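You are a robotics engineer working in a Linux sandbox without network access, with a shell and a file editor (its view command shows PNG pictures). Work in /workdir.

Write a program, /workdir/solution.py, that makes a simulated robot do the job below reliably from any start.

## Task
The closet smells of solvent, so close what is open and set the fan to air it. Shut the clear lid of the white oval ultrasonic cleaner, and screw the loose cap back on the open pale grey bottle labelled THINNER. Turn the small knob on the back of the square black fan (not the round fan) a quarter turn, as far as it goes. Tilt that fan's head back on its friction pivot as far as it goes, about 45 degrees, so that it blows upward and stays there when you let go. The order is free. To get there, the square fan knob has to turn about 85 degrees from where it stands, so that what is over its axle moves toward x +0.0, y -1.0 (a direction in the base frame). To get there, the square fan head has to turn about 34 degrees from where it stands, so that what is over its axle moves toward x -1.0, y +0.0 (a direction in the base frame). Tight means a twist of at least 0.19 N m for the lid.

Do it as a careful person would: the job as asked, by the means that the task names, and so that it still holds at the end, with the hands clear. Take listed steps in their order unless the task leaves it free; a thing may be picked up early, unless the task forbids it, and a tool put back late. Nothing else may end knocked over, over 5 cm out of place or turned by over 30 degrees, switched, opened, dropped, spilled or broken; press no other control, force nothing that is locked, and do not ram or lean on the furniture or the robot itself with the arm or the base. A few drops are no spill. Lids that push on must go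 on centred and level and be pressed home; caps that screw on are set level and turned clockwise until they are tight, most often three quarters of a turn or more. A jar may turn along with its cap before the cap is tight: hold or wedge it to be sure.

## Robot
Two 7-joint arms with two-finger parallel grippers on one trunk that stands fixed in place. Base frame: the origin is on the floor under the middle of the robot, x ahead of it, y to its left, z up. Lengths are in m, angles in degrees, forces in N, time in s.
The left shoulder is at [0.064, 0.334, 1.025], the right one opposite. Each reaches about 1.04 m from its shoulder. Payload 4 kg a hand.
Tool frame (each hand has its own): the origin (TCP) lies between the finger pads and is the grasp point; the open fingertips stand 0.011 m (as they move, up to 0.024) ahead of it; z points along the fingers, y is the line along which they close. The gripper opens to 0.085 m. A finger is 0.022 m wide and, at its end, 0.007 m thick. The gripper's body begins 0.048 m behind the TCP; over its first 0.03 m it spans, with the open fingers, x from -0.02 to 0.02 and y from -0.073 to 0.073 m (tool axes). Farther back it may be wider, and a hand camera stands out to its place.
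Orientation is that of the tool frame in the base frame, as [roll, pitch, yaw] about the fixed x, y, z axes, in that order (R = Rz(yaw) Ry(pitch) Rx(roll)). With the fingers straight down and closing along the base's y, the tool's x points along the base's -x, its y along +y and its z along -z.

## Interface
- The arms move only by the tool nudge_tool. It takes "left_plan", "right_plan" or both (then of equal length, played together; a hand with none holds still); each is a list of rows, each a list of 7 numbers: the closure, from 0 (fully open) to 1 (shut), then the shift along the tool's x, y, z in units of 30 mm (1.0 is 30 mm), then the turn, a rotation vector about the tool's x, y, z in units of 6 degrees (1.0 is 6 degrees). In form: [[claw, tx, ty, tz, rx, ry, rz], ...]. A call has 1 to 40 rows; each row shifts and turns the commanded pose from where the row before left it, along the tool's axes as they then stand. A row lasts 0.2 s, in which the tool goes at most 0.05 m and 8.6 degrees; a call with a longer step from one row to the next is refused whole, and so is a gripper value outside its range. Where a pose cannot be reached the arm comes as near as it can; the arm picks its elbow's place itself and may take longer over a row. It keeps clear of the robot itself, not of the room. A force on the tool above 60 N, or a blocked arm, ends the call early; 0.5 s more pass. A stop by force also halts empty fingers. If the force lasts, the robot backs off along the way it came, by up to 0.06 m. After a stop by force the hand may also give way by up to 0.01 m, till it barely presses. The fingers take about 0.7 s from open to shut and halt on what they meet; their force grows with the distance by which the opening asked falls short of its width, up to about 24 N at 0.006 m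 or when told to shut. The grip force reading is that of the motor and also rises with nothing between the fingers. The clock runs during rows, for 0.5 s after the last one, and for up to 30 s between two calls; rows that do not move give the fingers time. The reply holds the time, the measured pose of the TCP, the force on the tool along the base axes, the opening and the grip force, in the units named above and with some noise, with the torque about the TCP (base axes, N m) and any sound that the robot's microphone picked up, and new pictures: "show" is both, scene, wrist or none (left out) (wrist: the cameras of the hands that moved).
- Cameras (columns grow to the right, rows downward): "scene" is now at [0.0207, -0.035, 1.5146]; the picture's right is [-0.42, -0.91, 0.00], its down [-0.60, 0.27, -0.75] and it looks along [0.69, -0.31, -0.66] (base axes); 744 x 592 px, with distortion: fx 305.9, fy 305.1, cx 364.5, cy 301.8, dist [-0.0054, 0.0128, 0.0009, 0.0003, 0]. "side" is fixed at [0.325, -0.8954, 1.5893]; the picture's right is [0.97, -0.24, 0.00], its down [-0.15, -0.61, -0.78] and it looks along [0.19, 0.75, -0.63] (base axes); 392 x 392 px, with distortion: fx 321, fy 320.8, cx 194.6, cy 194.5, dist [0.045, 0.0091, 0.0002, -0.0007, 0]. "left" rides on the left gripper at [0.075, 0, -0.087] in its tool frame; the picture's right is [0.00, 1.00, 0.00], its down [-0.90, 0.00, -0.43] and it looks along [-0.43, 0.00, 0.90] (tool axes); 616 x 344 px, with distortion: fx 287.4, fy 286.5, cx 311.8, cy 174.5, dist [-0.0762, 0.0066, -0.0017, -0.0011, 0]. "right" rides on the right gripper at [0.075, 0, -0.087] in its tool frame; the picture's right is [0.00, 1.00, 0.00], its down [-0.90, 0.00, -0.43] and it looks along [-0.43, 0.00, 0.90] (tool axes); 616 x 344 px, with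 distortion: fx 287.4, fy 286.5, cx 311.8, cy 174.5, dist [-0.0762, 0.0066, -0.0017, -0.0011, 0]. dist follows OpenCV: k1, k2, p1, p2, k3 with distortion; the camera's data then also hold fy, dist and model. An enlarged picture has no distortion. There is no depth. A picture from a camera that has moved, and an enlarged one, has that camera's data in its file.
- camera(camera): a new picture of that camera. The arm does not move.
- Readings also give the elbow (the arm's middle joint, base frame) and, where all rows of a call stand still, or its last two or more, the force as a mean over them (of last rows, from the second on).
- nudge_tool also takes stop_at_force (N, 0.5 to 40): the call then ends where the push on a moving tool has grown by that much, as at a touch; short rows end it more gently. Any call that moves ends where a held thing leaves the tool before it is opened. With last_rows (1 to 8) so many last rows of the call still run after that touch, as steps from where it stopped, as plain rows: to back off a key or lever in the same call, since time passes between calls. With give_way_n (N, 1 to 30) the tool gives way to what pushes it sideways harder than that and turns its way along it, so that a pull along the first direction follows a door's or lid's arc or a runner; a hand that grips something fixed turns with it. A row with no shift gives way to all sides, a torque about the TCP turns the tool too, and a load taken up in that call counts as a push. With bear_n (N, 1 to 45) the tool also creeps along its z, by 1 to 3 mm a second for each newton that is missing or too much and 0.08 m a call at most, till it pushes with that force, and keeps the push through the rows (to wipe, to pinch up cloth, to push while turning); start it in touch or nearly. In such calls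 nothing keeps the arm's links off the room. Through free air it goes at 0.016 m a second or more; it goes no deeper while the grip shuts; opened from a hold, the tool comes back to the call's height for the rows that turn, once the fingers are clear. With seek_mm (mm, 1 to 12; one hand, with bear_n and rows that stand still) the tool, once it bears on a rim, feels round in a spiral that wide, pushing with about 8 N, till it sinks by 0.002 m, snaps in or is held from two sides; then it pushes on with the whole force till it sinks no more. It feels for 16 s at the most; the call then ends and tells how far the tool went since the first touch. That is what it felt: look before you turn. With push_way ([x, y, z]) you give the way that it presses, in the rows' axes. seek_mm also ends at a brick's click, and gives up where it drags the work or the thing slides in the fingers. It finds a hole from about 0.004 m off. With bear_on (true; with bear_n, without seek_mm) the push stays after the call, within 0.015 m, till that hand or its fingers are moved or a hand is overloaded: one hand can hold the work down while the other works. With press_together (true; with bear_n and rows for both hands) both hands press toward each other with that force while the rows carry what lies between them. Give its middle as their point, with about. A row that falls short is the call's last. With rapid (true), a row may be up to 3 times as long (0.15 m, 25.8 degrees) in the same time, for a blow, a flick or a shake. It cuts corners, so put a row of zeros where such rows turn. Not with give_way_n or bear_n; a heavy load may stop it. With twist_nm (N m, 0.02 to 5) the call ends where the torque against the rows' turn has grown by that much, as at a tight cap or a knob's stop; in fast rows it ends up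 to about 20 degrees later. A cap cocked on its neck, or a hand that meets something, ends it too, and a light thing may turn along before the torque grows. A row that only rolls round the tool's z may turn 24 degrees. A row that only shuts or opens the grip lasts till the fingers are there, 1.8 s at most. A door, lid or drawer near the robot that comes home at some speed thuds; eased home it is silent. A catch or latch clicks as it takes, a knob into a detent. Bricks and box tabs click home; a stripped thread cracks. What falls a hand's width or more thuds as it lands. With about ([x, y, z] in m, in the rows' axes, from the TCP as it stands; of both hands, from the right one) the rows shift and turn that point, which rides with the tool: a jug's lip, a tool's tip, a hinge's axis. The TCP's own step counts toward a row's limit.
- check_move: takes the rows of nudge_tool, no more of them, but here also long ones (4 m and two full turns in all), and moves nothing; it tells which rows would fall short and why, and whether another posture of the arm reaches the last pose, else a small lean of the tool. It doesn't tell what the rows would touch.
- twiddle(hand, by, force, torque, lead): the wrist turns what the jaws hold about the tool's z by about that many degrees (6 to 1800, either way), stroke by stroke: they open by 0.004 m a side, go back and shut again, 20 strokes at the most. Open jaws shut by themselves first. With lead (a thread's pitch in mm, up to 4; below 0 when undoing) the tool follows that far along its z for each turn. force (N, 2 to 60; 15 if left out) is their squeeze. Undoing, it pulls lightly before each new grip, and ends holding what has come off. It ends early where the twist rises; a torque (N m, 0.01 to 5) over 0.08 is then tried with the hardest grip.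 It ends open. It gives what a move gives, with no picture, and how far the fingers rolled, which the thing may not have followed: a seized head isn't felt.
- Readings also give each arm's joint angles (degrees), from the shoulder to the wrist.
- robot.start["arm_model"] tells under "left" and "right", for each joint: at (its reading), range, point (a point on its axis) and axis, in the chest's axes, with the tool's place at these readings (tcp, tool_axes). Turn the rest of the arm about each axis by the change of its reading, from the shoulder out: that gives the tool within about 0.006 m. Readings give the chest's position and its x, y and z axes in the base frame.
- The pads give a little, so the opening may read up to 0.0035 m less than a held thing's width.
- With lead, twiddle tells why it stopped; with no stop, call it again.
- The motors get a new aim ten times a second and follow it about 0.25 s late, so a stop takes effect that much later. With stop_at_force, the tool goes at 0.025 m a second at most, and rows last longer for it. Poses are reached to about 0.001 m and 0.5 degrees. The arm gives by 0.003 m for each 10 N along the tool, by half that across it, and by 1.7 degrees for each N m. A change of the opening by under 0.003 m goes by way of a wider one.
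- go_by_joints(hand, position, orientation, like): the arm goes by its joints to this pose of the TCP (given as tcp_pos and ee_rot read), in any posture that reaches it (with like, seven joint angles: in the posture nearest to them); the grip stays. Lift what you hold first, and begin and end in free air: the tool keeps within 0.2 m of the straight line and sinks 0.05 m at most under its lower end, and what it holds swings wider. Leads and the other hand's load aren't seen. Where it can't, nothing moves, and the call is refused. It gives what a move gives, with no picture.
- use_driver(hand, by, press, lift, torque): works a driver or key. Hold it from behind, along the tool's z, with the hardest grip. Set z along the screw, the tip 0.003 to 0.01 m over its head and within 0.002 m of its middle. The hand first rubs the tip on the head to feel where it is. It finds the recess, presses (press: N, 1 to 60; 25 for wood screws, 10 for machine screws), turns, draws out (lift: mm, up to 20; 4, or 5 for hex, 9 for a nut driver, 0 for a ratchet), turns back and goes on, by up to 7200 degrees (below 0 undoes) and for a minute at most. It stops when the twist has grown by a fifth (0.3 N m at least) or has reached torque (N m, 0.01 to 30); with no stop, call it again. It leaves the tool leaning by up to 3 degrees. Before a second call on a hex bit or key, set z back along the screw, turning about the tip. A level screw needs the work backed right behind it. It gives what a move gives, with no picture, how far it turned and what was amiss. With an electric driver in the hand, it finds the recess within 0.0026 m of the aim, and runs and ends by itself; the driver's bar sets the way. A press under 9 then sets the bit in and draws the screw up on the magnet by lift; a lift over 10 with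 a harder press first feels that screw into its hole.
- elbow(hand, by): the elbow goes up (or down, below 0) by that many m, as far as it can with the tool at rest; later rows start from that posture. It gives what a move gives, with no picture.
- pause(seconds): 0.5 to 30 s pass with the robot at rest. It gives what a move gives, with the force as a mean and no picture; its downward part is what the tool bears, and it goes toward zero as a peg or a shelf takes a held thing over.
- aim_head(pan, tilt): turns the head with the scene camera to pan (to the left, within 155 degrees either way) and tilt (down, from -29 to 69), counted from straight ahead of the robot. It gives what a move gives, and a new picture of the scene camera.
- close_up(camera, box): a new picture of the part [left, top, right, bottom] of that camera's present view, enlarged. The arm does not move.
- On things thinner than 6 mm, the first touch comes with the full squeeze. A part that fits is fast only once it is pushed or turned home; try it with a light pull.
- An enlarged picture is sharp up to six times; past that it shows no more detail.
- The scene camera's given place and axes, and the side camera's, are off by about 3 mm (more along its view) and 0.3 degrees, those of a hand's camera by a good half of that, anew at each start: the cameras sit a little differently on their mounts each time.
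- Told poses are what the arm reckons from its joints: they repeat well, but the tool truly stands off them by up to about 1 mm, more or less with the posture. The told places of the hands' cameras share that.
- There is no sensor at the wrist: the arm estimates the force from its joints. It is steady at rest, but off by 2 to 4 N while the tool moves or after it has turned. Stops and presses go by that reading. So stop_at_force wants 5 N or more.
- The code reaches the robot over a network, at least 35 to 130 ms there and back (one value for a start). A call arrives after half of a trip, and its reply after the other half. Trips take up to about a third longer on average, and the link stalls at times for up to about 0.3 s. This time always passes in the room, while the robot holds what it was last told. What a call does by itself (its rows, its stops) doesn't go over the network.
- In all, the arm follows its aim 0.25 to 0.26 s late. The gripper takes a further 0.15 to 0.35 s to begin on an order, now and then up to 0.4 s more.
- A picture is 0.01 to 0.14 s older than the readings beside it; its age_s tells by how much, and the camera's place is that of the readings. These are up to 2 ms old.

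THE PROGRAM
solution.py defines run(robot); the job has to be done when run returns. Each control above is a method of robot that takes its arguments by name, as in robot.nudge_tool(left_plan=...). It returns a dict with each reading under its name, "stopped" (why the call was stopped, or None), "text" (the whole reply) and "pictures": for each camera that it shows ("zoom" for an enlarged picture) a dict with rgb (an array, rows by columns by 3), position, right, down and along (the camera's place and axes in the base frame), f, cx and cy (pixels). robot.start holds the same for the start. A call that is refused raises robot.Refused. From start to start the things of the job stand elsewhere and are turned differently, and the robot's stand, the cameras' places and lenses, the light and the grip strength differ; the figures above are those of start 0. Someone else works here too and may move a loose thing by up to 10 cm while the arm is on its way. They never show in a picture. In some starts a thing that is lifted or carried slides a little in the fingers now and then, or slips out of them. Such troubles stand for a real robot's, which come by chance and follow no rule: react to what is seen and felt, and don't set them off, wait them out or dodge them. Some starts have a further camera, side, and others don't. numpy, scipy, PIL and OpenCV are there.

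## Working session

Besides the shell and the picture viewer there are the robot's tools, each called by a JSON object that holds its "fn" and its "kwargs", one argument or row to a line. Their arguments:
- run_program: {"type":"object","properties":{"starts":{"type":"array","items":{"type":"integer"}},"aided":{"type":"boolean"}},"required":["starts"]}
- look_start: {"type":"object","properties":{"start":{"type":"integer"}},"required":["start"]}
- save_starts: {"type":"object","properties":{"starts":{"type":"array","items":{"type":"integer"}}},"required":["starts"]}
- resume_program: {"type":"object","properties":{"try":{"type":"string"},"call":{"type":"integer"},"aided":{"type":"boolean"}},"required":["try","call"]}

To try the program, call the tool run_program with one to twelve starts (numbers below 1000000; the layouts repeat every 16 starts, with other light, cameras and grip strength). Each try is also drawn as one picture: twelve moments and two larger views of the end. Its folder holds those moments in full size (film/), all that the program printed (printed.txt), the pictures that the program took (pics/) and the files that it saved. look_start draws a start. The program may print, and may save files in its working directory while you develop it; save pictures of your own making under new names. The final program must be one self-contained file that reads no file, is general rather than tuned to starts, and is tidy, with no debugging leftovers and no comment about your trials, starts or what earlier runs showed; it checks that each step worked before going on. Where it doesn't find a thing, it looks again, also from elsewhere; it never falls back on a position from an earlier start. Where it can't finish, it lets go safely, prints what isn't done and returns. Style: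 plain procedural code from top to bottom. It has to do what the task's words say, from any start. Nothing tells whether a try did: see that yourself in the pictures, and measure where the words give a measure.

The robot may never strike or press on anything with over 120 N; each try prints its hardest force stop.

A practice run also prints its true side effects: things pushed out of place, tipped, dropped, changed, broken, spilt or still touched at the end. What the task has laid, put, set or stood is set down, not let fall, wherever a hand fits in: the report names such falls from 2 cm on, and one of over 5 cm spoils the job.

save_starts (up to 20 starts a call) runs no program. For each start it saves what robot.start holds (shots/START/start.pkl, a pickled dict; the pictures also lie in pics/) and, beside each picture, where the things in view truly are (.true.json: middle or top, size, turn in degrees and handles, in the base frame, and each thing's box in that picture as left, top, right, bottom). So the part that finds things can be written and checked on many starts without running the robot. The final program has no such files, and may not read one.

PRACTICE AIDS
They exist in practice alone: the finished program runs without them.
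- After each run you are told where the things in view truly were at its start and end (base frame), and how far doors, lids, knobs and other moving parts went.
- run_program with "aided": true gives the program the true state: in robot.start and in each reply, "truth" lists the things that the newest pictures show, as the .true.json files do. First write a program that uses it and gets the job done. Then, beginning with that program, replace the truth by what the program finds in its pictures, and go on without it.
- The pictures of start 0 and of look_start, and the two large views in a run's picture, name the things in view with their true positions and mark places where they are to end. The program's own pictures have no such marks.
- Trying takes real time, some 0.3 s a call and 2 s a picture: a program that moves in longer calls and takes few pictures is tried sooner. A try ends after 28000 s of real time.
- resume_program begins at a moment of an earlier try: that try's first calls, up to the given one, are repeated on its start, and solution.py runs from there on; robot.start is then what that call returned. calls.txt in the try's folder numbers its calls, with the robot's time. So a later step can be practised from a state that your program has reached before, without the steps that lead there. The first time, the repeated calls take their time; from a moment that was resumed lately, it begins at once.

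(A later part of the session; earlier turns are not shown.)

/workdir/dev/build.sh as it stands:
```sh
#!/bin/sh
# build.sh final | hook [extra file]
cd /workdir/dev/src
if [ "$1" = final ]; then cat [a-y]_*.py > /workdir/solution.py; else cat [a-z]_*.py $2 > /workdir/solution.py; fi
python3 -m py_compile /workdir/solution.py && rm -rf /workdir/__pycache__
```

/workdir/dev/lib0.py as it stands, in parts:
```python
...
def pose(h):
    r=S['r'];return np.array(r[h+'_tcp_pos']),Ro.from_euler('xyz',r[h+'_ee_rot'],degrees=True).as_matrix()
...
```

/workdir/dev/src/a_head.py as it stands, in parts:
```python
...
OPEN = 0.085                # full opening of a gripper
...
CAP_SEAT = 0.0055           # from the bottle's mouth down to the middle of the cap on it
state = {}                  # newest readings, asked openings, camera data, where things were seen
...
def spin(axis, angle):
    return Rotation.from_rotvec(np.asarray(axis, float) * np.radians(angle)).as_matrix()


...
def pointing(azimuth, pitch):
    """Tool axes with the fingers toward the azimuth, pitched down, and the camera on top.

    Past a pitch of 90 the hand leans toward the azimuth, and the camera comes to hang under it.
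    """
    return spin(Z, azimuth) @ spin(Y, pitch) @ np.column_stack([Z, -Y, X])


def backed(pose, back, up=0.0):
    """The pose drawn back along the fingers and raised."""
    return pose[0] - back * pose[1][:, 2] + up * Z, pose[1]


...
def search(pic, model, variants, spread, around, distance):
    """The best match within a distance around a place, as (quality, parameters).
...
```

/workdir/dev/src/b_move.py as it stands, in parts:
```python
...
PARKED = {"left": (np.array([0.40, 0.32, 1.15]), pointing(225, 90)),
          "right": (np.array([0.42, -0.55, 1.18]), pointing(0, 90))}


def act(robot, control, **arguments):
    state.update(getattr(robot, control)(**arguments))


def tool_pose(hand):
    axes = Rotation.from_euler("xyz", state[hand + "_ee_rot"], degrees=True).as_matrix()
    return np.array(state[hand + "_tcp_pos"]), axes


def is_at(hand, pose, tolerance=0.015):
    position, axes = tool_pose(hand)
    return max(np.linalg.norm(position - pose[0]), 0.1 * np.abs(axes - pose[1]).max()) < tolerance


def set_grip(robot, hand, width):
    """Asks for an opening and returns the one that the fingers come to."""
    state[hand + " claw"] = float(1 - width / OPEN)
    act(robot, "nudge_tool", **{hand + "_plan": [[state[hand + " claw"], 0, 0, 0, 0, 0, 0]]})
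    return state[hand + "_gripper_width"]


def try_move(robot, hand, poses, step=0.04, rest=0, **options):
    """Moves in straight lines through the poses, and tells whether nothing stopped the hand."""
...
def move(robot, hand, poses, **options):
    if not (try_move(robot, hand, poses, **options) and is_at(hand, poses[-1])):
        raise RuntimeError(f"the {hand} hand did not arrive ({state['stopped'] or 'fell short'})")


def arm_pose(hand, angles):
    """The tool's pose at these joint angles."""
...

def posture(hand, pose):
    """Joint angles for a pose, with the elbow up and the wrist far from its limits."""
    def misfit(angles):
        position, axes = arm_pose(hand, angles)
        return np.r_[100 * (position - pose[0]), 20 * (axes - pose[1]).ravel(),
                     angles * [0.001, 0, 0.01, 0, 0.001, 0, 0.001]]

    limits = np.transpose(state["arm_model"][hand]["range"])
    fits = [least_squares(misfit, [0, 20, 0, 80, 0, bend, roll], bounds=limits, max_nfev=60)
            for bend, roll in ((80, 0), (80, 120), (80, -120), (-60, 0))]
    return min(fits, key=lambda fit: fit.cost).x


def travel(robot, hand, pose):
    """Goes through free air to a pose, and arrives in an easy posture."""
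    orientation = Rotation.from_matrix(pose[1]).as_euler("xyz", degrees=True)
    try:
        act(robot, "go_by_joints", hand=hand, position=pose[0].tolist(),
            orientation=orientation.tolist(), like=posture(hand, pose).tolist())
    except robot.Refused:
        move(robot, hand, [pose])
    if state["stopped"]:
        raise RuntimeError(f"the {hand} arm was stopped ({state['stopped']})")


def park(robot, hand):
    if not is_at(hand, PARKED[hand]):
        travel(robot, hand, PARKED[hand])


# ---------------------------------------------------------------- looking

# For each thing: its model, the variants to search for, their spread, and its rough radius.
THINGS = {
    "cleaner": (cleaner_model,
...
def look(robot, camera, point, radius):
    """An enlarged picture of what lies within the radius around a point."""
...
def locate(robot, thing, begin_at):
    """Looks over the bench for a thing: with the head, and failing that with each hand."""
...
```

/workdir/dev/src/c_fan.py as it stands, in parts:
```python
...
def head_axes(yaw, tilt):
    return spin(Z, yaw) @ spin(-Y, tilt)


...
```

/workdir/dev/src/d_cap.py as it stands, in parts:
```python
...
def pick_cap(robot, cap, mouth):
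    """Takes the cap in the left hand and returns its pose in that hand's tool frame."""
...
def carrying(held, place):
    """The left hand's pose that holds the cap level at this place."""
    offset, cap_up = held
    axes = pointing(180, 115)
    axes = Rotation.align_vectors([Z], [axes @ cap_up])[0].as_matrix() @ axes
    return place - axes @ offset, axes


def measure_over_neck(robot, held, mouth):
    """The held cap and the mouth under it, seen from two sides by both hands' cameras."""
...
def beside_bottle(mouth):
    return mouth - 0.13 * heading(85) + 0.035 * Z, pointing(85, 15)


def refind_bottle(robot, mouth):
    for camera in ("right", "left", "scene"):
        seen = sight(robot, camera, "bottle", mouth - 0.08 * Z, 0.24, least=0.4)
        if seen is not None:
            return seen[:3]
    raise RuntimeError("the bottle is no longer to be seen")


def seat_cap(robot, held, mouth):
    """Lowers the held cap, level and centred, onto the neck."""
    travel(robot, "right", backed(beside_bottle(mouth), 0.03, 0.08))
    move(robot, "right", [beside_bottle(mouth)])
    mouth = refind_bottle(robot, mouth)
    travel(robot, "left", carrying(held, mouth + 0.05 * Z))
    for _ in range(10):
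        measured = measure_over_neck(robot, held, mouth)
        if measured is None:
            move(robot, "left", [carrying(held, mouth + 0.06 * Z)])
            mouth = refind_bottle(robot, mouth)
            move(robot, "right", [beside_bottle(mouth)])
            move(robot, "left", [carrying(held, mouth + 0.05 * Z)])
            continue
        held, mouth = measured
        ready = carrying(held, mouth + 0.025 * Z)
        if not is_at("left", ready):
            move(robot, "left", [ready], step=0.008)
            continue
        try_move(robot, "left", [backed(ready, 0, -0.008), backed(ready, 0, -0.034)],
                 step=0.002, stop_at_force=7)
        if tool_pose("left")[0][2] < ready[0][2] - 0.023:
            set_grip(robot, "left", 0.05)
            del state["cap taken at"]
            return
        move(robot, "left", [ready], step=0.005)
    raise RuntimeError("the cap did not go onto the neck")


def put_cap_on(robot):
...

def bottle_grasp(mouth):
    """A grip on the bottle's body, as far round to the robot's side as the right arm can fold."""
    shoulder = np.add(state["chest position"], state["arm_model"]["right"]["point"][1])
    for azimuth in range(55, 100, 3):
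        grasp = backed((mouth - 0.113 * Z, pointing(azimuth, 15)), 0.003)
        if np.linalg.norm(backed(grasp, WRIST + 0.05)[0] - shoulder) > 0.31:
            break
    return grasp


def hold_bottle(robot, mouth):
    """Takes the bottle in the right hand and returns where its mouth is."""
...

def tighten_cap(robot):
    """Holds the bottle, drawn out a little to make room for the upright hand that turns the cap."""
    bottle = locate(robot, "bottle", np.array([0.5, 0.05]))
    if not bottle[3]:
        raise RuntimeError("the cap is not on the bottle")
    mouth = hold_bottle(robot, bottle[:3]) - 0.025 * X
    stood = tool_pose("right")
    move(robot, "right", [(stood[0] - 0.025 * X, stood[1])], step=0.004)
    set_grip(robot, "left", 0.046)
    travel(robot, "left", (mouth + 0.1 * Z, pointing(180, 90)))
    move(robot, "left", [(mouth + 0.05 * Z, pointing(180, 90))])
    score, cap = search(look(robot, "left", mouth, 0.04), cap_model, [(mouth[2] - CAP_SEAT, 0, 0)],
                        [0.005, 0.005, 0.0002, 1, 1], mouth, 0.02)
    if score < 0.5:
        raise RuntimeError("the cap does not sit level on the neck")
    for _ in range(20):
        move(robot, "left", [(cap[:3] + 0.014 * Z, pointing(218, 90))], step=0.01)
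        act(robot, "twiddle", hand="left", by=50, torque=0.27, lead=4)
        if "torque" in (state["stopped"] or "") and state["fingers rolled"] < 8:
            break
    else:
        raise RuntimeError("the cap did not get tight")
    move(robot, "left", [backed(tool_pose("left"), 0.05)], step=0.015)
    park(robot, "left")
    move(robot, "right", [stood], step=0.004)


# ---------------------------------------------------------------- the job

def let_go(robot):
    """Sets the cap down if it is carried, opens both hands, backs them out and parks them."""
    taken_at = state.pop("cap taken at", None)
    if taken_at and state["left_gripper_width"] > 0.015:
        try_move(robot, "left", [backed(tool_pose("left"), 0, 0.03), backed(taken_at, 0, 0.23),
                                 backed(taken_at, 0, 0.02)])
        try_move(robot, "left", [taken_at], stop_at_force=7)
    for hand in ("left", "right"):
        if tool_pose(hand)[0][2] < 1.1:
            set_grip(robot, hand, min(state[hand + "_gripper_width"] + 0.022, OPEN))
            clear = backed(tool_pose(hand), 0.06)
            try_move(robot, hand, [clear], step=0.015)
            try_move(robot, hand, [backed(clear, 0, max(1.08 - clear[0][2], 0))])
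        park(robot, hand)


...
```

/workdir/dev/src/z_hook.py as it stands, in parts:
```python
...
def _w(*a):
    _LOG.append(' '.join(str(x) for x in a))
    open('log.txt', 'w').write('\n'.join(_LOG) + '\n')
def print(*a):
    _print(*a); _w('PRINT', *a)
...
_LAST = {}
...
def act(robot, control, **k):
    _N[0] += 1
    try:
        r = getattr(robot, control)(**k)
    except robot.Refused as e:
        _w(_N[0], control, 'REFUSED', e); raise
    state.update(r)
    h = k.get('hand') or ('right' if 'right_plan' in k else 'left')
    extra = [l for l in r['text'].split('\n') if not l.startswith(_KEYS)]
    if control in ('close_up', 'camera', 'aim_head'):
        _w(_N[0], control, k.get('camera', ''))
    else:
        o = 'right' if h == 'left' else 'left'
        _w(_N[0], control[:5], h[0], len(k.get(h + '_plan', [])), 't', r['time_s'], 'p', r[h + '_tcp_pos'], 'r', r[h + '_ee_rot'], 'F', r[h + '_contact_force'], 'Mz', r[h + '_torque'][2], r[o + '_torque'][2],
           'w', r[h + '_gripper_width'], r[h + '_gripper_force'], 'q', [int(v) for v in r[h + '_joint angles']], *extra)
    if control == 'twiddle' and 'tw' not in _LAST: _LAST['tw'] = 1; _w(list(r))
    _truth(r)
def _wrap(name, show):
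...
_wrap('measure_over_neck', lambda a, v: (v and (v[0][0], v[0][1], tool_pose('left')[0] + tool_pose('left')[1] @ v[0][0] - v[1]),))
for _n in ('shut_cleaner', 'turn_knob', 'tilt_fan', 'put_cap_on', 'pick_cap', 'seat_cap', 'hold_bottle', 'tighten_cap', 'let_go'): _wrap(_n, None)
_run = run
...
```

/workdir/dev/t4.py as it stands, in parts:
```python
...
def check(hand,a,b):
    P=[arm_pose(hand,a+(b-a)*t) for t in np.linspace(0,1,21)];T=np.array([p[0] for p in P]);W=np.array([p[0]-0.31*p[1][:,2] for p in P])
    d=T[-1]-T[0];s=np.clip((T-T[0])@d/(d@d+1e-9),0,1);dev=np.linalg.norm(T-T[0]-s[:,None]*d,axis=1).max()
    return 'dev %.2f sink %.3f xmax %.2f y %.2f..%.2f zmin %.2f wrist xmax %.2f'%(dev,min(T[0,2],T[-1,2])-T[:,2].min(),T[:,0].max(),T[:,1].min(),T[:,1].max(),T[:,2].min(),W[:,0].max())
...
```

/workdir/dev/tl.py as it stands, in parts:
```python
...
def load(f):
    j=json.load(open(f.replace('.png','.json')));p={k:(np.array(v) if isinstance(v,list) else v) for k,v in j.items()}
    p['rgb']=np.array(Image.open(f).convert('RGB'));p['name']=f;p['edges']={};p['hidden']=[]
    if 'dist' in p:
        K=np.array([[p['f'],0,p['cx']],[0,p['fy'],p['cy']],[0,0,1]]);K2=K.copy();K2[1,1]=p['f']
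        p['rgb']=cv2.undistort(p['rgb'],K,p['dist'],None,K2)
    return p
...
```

View /workdir/dev/a.png

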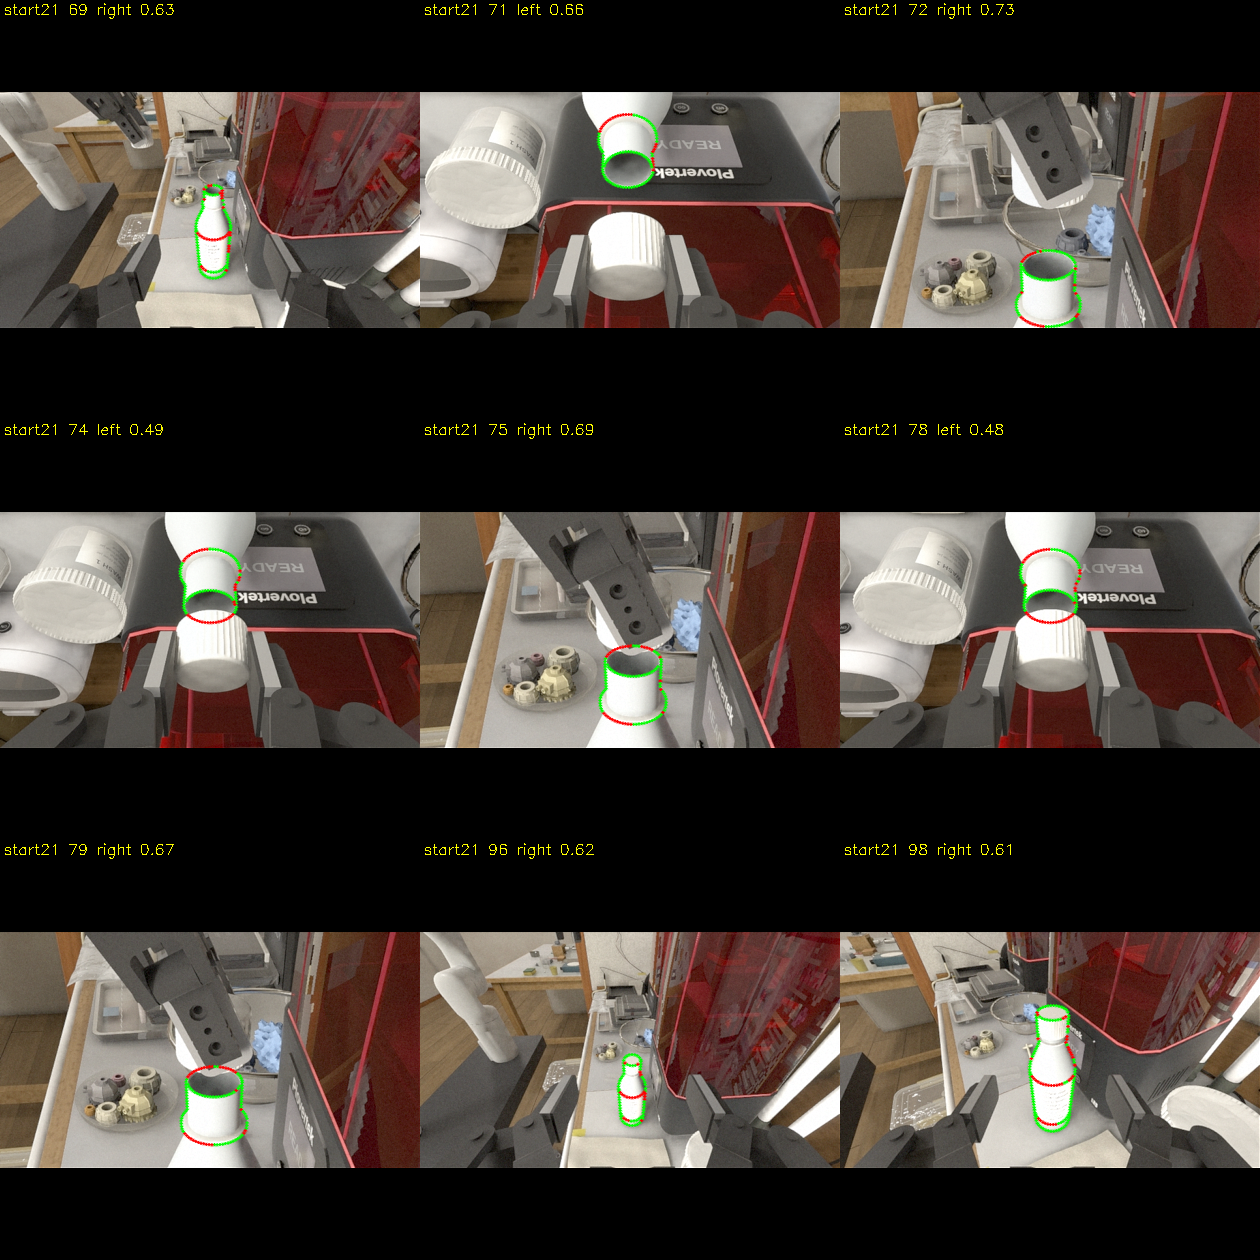

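```bash
cd /workdir/dev; cat > ed.py <<'E'
D='/workdir/dev/src/'
def sub(f,a,b):
    s=open(D+f).read(); assert s.count(a)==1,(f,a,s.count(a)); open(D+f,'w').write(s.replace(a,b))
def between(f,a,b,new):
    s=open(D+f).read(); i=s.index(a); j=s.index(b,i) if b else len(s); open(D+f,'w').write(s[:i]+new+s[j:])
E
python3 - <<'E'
from ed import *
between('b_move.py','def travel','def park','''def travel(robot, hand, pose):
    """Goes through free air to a pose; where the wrist swings far, the arm is drawn in meanwhile."""
    begin, end = state[hand + "_joint angles"], posture(hand, pose)
    route = [(pose, end)]
    if abs(begin[5] - end[5]) > 100:
        tucked = np.linspace(begin, end, 5)[1:-1]
        tucked[:, 1:4] = -15, 0, 118
        route[:0] = [(arm_pose(hand, angles), angles) for angles in tucked]
    for (position, axes), angles in route:
        orientation = Rotation.from_matrix(axes).as_euler("xyz", degrees=True)
        act(robot, "go_by_joints", hand=hand, position=position.tolist(),
            orientation=orientation.tolist(), like=angles.tolist())
        if state["stopped"]:
            raise RuntimeError(f"the {hand} arm was stopped ({state['stopped']})")


''')
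between('d_cap.py','def seat_cap','def bottle_grasp','''def seat_cap(robot, held, mouth):
    """Lowers the held cap, level and centred, onto the neck, and returns where the mouth is."""
    travel(robot, "right", backed(beside_bottle(mouth), 0.03, 0.08))
    move(robot, "right", [beside_bottle(mouth)])
    mouth = refind_bottle(robot, mouth)
    travel(robot, "left", carrying(held, mouth + 0.05 * Z))
    for _ in range(10):
        measured = measure_over_neck(robot, held, mouth)
        if measured is None:
            move(robot, "left", [carrying(held, mouth + 0.06 * Z)])
            mouth = refind_bottle(robot, mouth)
            move(robot, "right", [beside_bottle(mouth)])
            move(robot, "left", [carrying(held, mouth + 0.05 * Z)])
            continue
        held, mouth = measured
        ready, near, home = (carrying(held, mouth + height * Z) for height in (0.036, 0.017, -0.009))
        if not is_at("left", ready, 0.005):
            move(robot, "left", [ready], step=0.008)
            continue
        try_move(robot, "left", [near, home], step=0.002, stop_at_force=7)
        if tool_pose("left")[0][2] < home[0][2] + 0.011:
            del state["cap taken at"]
            withdraw(robot, "left")
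            return mouth
        move(robot, "left", [ready], step=0.005)
    raise RuntimeError("the cap did not go onto the neck")


''')
between('d_cap.py','def tighten_cap','# ---------------------------------------------------------------- the job','''def tighten_cap(robot, mouth):
    """Turns the cap in short strokes until three in a row have ended at the asked twist."""
    set_grip(robot, "left", 0.046)
    travel(robot, "left", (mouth + 0.1 * Z, pointing(180, 90)))
    move(robot, "left", [(mouth + 0.05 * Z, pointing(180, 90))])
    score, cap = search(look(robot, "left", mouth, 0.04), cap_model, [(mouth[2] - CAP_SEAT, 0, 0)],
                        [0.005, 0.005, 0.0002, 1, 1], mouth, 0.02)
    if score < 0.5:
        raise RuntimeError("the cap does not sit level on the neck")
    tight = 0
    for _ in range(24):
        move(robot, "left", [(cap[:3] + 0.014 * Z, pointing(218, 90))], step=0.01)
        act(robot, "twiddle", hand="left", by=50, torque=0.26, lead=4)
        tight = tight + 1 if "torque" in (state["stopped"] or "") else 0
        if tight == 3:
            return
    raise RuntimeError("the cap did not get tight")


def cap_bottle(robot):
    """The right hand holds the bottle, drawn out a little to make room for the upright left hand."""
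    bottle = locate(robot, "bottle", np.array([0.5, 0.05]))
    mouth, capped = bottle[:3], bottle[3]
    if not capped:
        mouth = seat_cap(robot, pick_cap(robot, locate(robot, "cap", mouth), mouth), mouth)
    mouth = hold_bottle(robot, mouth)
    position, axes = tool_pose("right")
    move(robot, "right", [(position - 0.025 * X, axes)], step=0.004)
    tighten_cap(robot, mouth - 0.025 * X)
    withdraw(robot, "left")
    move(robot, "right", [(position, axes)], step=0.004)


''')
sub('b_move.py','''def park(robot, hand):''','''def withdraw(robot, hand):
    """Opens a hand that is down among the things, and takes it back and up."""
    if tool_pose(hand)[0][2] < 1.07:
        set_grip(robot, hand, min(state[hand + "_gripper_width"] + 0.022, OPEN))
        clear = backed(tool_pose(hand), 0.06)
        try_move(robot, hand, [clear], step=0.015)
        try_move(robot, hand, [backed(clear, 0, max(1.08 - clear[0][2], 0))])


def park(robot, hand):''')
between('d_cap.py','''        if tool_pose(hand)[0][2] < 1.1:''','''        park(robot, hand)''','''        withdraw(robot, hand)
''')
sub('z_hook.py',"'put_cap_on'","'cap_bottle'")
sub('z_hook.py',"    if control == 'twiddle' and 'tw' not in _LAST: _LAST['tw'] = 1; _w(list(r))\n","")
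E
python3 - <<'E'
import sys; sys.path.insert(0,'/workdir/dev')
from t4 import *
state.update(pickle.load(open('/workdir/shots/21/start.pkl','rb')))
for e in ([-18,31,0,97,109,-90,-49],[3,19,-5,127,65,-55,-29],[-14, 21, -1, 114, 106, -84, -43]):
    T=np.linspace([-31,15,0,63,0,100,31],e,5);T[1:-1,1:4]=-15,0,118
    for a,b in zip(T,T[1:]): print(b.astype(int),check('right',a,b),arm_pose('right',b)[0])
E
./build.sh hook
```

```text
[-27 -15   0 118  27  52  11] dev 0.01 sink 0.000 xmax 0.43 y -0.59..-0.55 zmin 1.11 wrist xmax 0.42 [ 0.302  -0.5827  1.1054]
[-24 -15   0 118  54   5  -9] dev 0.04 sink 0.000 xmax 0.50 y -0.61..-0.55 zmin 1.11 wrist xmax 0.24 [ 0.5012 -0.5537  1.2757]
[-21 -15   0 118  81 -42 -29] dev 0.04 sink 0.000 xmax 0.55 y -0.55..-0.29 zmin 1.28 wrist xmax 0.24 [ 0.5328 -0.2906  1.3382]
[-18  31   0  97 109 -90 -49] dev 0.04 sink 0.000 xmax 0.57 y -0.29..-0.18 zmin 1.11 wrist xmax 0.50 [ 0.5332 -0.1751  1.1124]
[-22 -15   0 118  16  61  16] dev 0.00 sink 0.000 xmax 0.43 y -0.55..-0.51 zmin 1.07 wrist xmax 0.42 [ 0.2938 -0.5074  1.0732]
[-14 -15   0 118  32  22   1] dev 0.03 sink 0.000 xmax 0.49 y -0.53..-0.50 zmin 1.07 wrist xmax 0.25 [ 0.485  -0.5001  1.1988]
[ -5 -15   0 118  48 -16 -14] dev 0.03 sink 0.000 xmax 0.56 y -0.50..-0.31 zmin 1.20 wrist xmax 0.26 [ 0.5638 -0.3118  1.3492]
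[  3  19  -5 127  65 -55 -29] dev 0.05 sink 0.000 xmax 0.60 y -0.31..-0.04 zmin 1.08 wrist xmax 0.37 [ 0.5242 -0.0354  1.0822]
[-26 -15   0 118  26  54  12] dev 0.01 sink 0.000 xmax 0.43 y -0.58..-0.55 zmin 1.10 wrist xmax 0.42 [ 0.2999 -0.5744  1.1012]
[-22 -15   0 118  53   8  -6] dev 0.04 sink 0.000 xmax 0.50 y -0.60..-0.55 zmin 1.10 wrist xmax 0.24 [ 0.5002 -0.5481  1.2662]
[-18 -15   0 118  79 -38 -24] dev 0.04 sink 0.000 xmax 0.55 y -0.55..-0.29 zmin 1.27 wrist xmax 0.25 [ 0.5395 -0.2896  1.3393]
[-14  21  -1 114 106 -84 -43] dev 0.05 sink 0.000 xmax 0.55 y -0.29..-0.12 zmin 1.11 wrist xmax 0.42 [ 0.4538 -0.1173  1.1143]
```

```bash
cd /workdir/dev; python3 - <<'E'
from ed import *
between('b_move.py','def posture','def withdraw','''def posture(hand, pose):
    """Joint angles for a pose, with the elbow up; the wrist bends back for a hand that lies flat."""
    def misfit(angles):
        position, axes = arm_pose(hand, angles)
        return np.r_[100 * (position - pose[0]), 20 * (axes - pose[1]).ravel(),
                     angles * [0.001, 0, 0.01, 0, 0.001, 0, 0.001]]

    bend = -60 if lies_flat(pose) else 60
    limits = np.transpose(state["arm_model"][hand]["range"])
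    limits[:, 5] = limits[:, 5].clip(bend - 60, bend + 60)
    fits = [least_squares(misfit, [0, 20, 0, 80, 0, bend, roll], bounds=limits, max_nfev=60)
            for roll in (0, 120, -120)]
    return min(fits, key=lambda fit: fit.cost).x


def lies_flat(pose):
    return pose[1][2, 2] > -0.4


def travel(robot, hand, pose):
    """Goes through free air to a pose, and arrives in an easy posture."""
    route = [(pose, posture(hand, pose))]
    if hand == "right" and lies_flat(pose) != lies_flat(tool_pose(hand)):
        route[:0] = [(arm_pose(hand, angles), angles)
                     for angles in WRIST_FLIP[::1 if lies_flat(pose) else -1]]
    for (position, axes), angles in route:
        orientation = Rotation.from_matrix(axes).as_euler("xyz", degrees=True)
        act(robot, "go_by_joints", hand=hand, position=position.tolist(),
            orientation=orientation.tolist(), like=angles.tolist())
        if state["stopped"]:
            raise RuntimeError(f"the {hand} arm was stopped ({state['stopped']})")


''')
sub('b_move.py','''pointing(0, 90))}
''','''pointing(0, 90))}
# Joint angles by which the right wrist bends over backward, with the arm drawn in from the shelves.
WRIST_FLIP = np.array([[-25, -12, 0, 112, 25, 50, 10], [-25, -15, 0, 120, 65, -20, -15],
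                       [-25, -5, 0, 120, 105, -85, -45]])
''')
E
python3 - <<'E'
import sys; sys.path.insert(0,'/workdir/dev')
from t4 import *
state.update(pickle.load(open('/workdir/shots/21/start.pkl','rb')))
T=[np.array([-31,15,0,63,0,100,31]),*WRIST_FLIP]
for a,b in zip(T,T[1:]): print(b.astype(int),check('right',a,b),arm_pose('right',b)[0],arm_pose('right',b)[1][:,2])
for e in ([-18,31,0,97,109,-90,-49],[3,19,-5,127,65,-55,-29],[-14, 21, -1, 114, 106, -84, -43]):
    print(e,check('right',T[-1],np.array(e)),arm_pose('right',e)[0])
for m in ([.46,.0,.988],[.6,.1,.988],[.55,.19,.988],[.44,-.1,.988]):
    P=backed(beside_bottle(np.array(m)),.03,.08);q=posture('right',P);print(q.round(),np.linalg.norm(arm_pose('right',q)[0]-P[0]))
for sw in (-58,42): print((head_axes(0,8) @ spin(X, sw) @ pointing(0, 84))[2,2])
E
./build.sh hook
```

```text
[-25 -12   0 112  25  50  10] dev 0.01 sink 0.000 xmax 0.43 y -0.58..-0.55 zmin 1.14 wrist xmax 0.42 [ 0.3633 -0.5804  1.1356] [ 0.3278 -0.5101 -0.7952]
[-25 -15   0 120  65 -20 -15] dev 0.08 sink 0.000 xmax 0.54 y -0.60..-0.45 zmin 1.14 wrist xmax 0.26 [ 0.5426 -0.4478  1.3176] [ 0.9876 -0.1184 -0.1033]
[-25  -5   0 120 105 -85 -45] dev 0.07 sink 0.000 xmax 0.55 y -0.45..-0.16 zmin 1.23 wrist xmax 0.29 [ 0.4026 -0.1601  1.2272] [ 0.3794  0.8848 -0.2705]
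[-18, 31, 0, 97, 109, -90, -49] dev 0.02 sink 0.000 xmax 0.53 y -0.18..-0.16 zmin 1.11 wrist xmax 0.50 [ 0.5332 -0.1751  1.1124]
[3, 19, -5, 127, 65, -55, -29] dev 0.04 sink 0.000 xmax 0.52 y -0.16..-0.04 zmin 1.08 wrist xmax 0.37 [ 0.5242 -0.0354  1.0822]
[-14, 21, -1, 114, 106, -84, -43] dev 0.01 sink 0.000 xmax 0.45 y -0.16..-0.12 zmin 1.11 wrist xmax 0.42 [ 0.4538 -0.1173  1.1143]
[-19.  22.   0. 113. 111. -89. -43.] 1.5362652057313747e-06
[ -3.  35.   0.  89. 101. -80. -57.] 1.4470298623776956e-06
[  8.  30.   0.  99.  94. -71. -53.] 1.7433264355811563e-06
[ -33.   25.    1.  108.  121. -100.  -40.] 1.5528358913586598e-06
-0.5073398741745366
-0.7173336345752761
```

```bash
cd /workdir/dev; awk '/== turn_knob/,/== tilt_fan/' ../runs/013_start21/log.txt | grep -E "nudge|TRUE" | sed -E 's/ Mz \S+ \S+//' | cut -c1-170; python3 - <<'E'
from ed import *
sub('b_move.py','''lies_flat(pose) != lies_flat(tool_pose(hand)):''','''lies_flat(pose) != (state["right_joint angles"][5] < -30):''')
E
./build.sh hook
```

```text
27 nudge r 1 t 79.1 p [0.4318, -0.5698, 1.0594] r [179.9, -21.8, 0.6] F [-3.1, 3.7, 0.9] w 0.0403 0.0 q [-41, 7, 1, 100, -18, 57, 51]
28 nudge r 10 t 82.2 p [0.4682, -0.518, 0.9419] r [121.1, -10.9, 4.9] F [-4.5, 5.2, 1.3] w 0.0403 0.0 q [33, 34, 30, 122, 67, 47, -66]
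29 nudge r 3 t 83.4 p [0.4768, -0.5182, 0.9428] r [121.4, -10.3, 5.4] F [-3.8, 4.8, 1.4] w 0.0403 0.0 q [32, 34, 29, 120, 66, 47, -64]
30 nudge r 1 t 84.7 p [0.4769, -0.5177, 0.9422] r [121.5, -10.2, 5.5] F [-3.6, 5.5, 1.2] w 0.0185 12.8 q [32, 34, 29, 121, 66, 47, -64]
      TRUE square fan knob [0.487, -0.53, 0.936] 1.1
      TRUE square fan head [0.522, -0.571, 0.895] 7.1
      TRUE square fan [0.52, -0.571, 0.854] 90.0 0
31 nudge r 20 t 89.3 p [0.4769, -0.5374, 0.9466] r [-137.4, -12.1, -4.1] F [-2.0, 2.4, 0.1] w 0.0185 12.9 q [-57, 42, -13, 80, -29, 82, 56]
      TRUE square fan knob [0.486, -0.529, 0.939] 90.0
      TRUE square fan head [0.52, -0.568, 0.895] 3.0
      TRUE square fan [0.518, -0.568, 0.854] 93.0 0
32 nudge r 1 t 90.5 p [0.4769, -0.5374, 0.9467] r [-137.4, -12.1, -4.1] F [-1.6, 2.6, 0.9] w 0.0396 0.1 q [-57, 42, -13, 80, -29, 82, 56]
      TRUE square fan knob [0.486, -0.529, 0.938] 90.0
      TRUE square fan head [0.52, -0.568, 0.895] 2.9
      TRUE square fan [0.518, -0.568, 0.853] 93.0 0
33 nudge r 9 t 92.8 p [0.4343, -0.57, 1.0606] r [179.9, -22.2, 0.3] F [-2.6, 4.3, 0.2] w 0.0396 0.0 q [-52, 7, -10, 100, -16, 56, 49]
```

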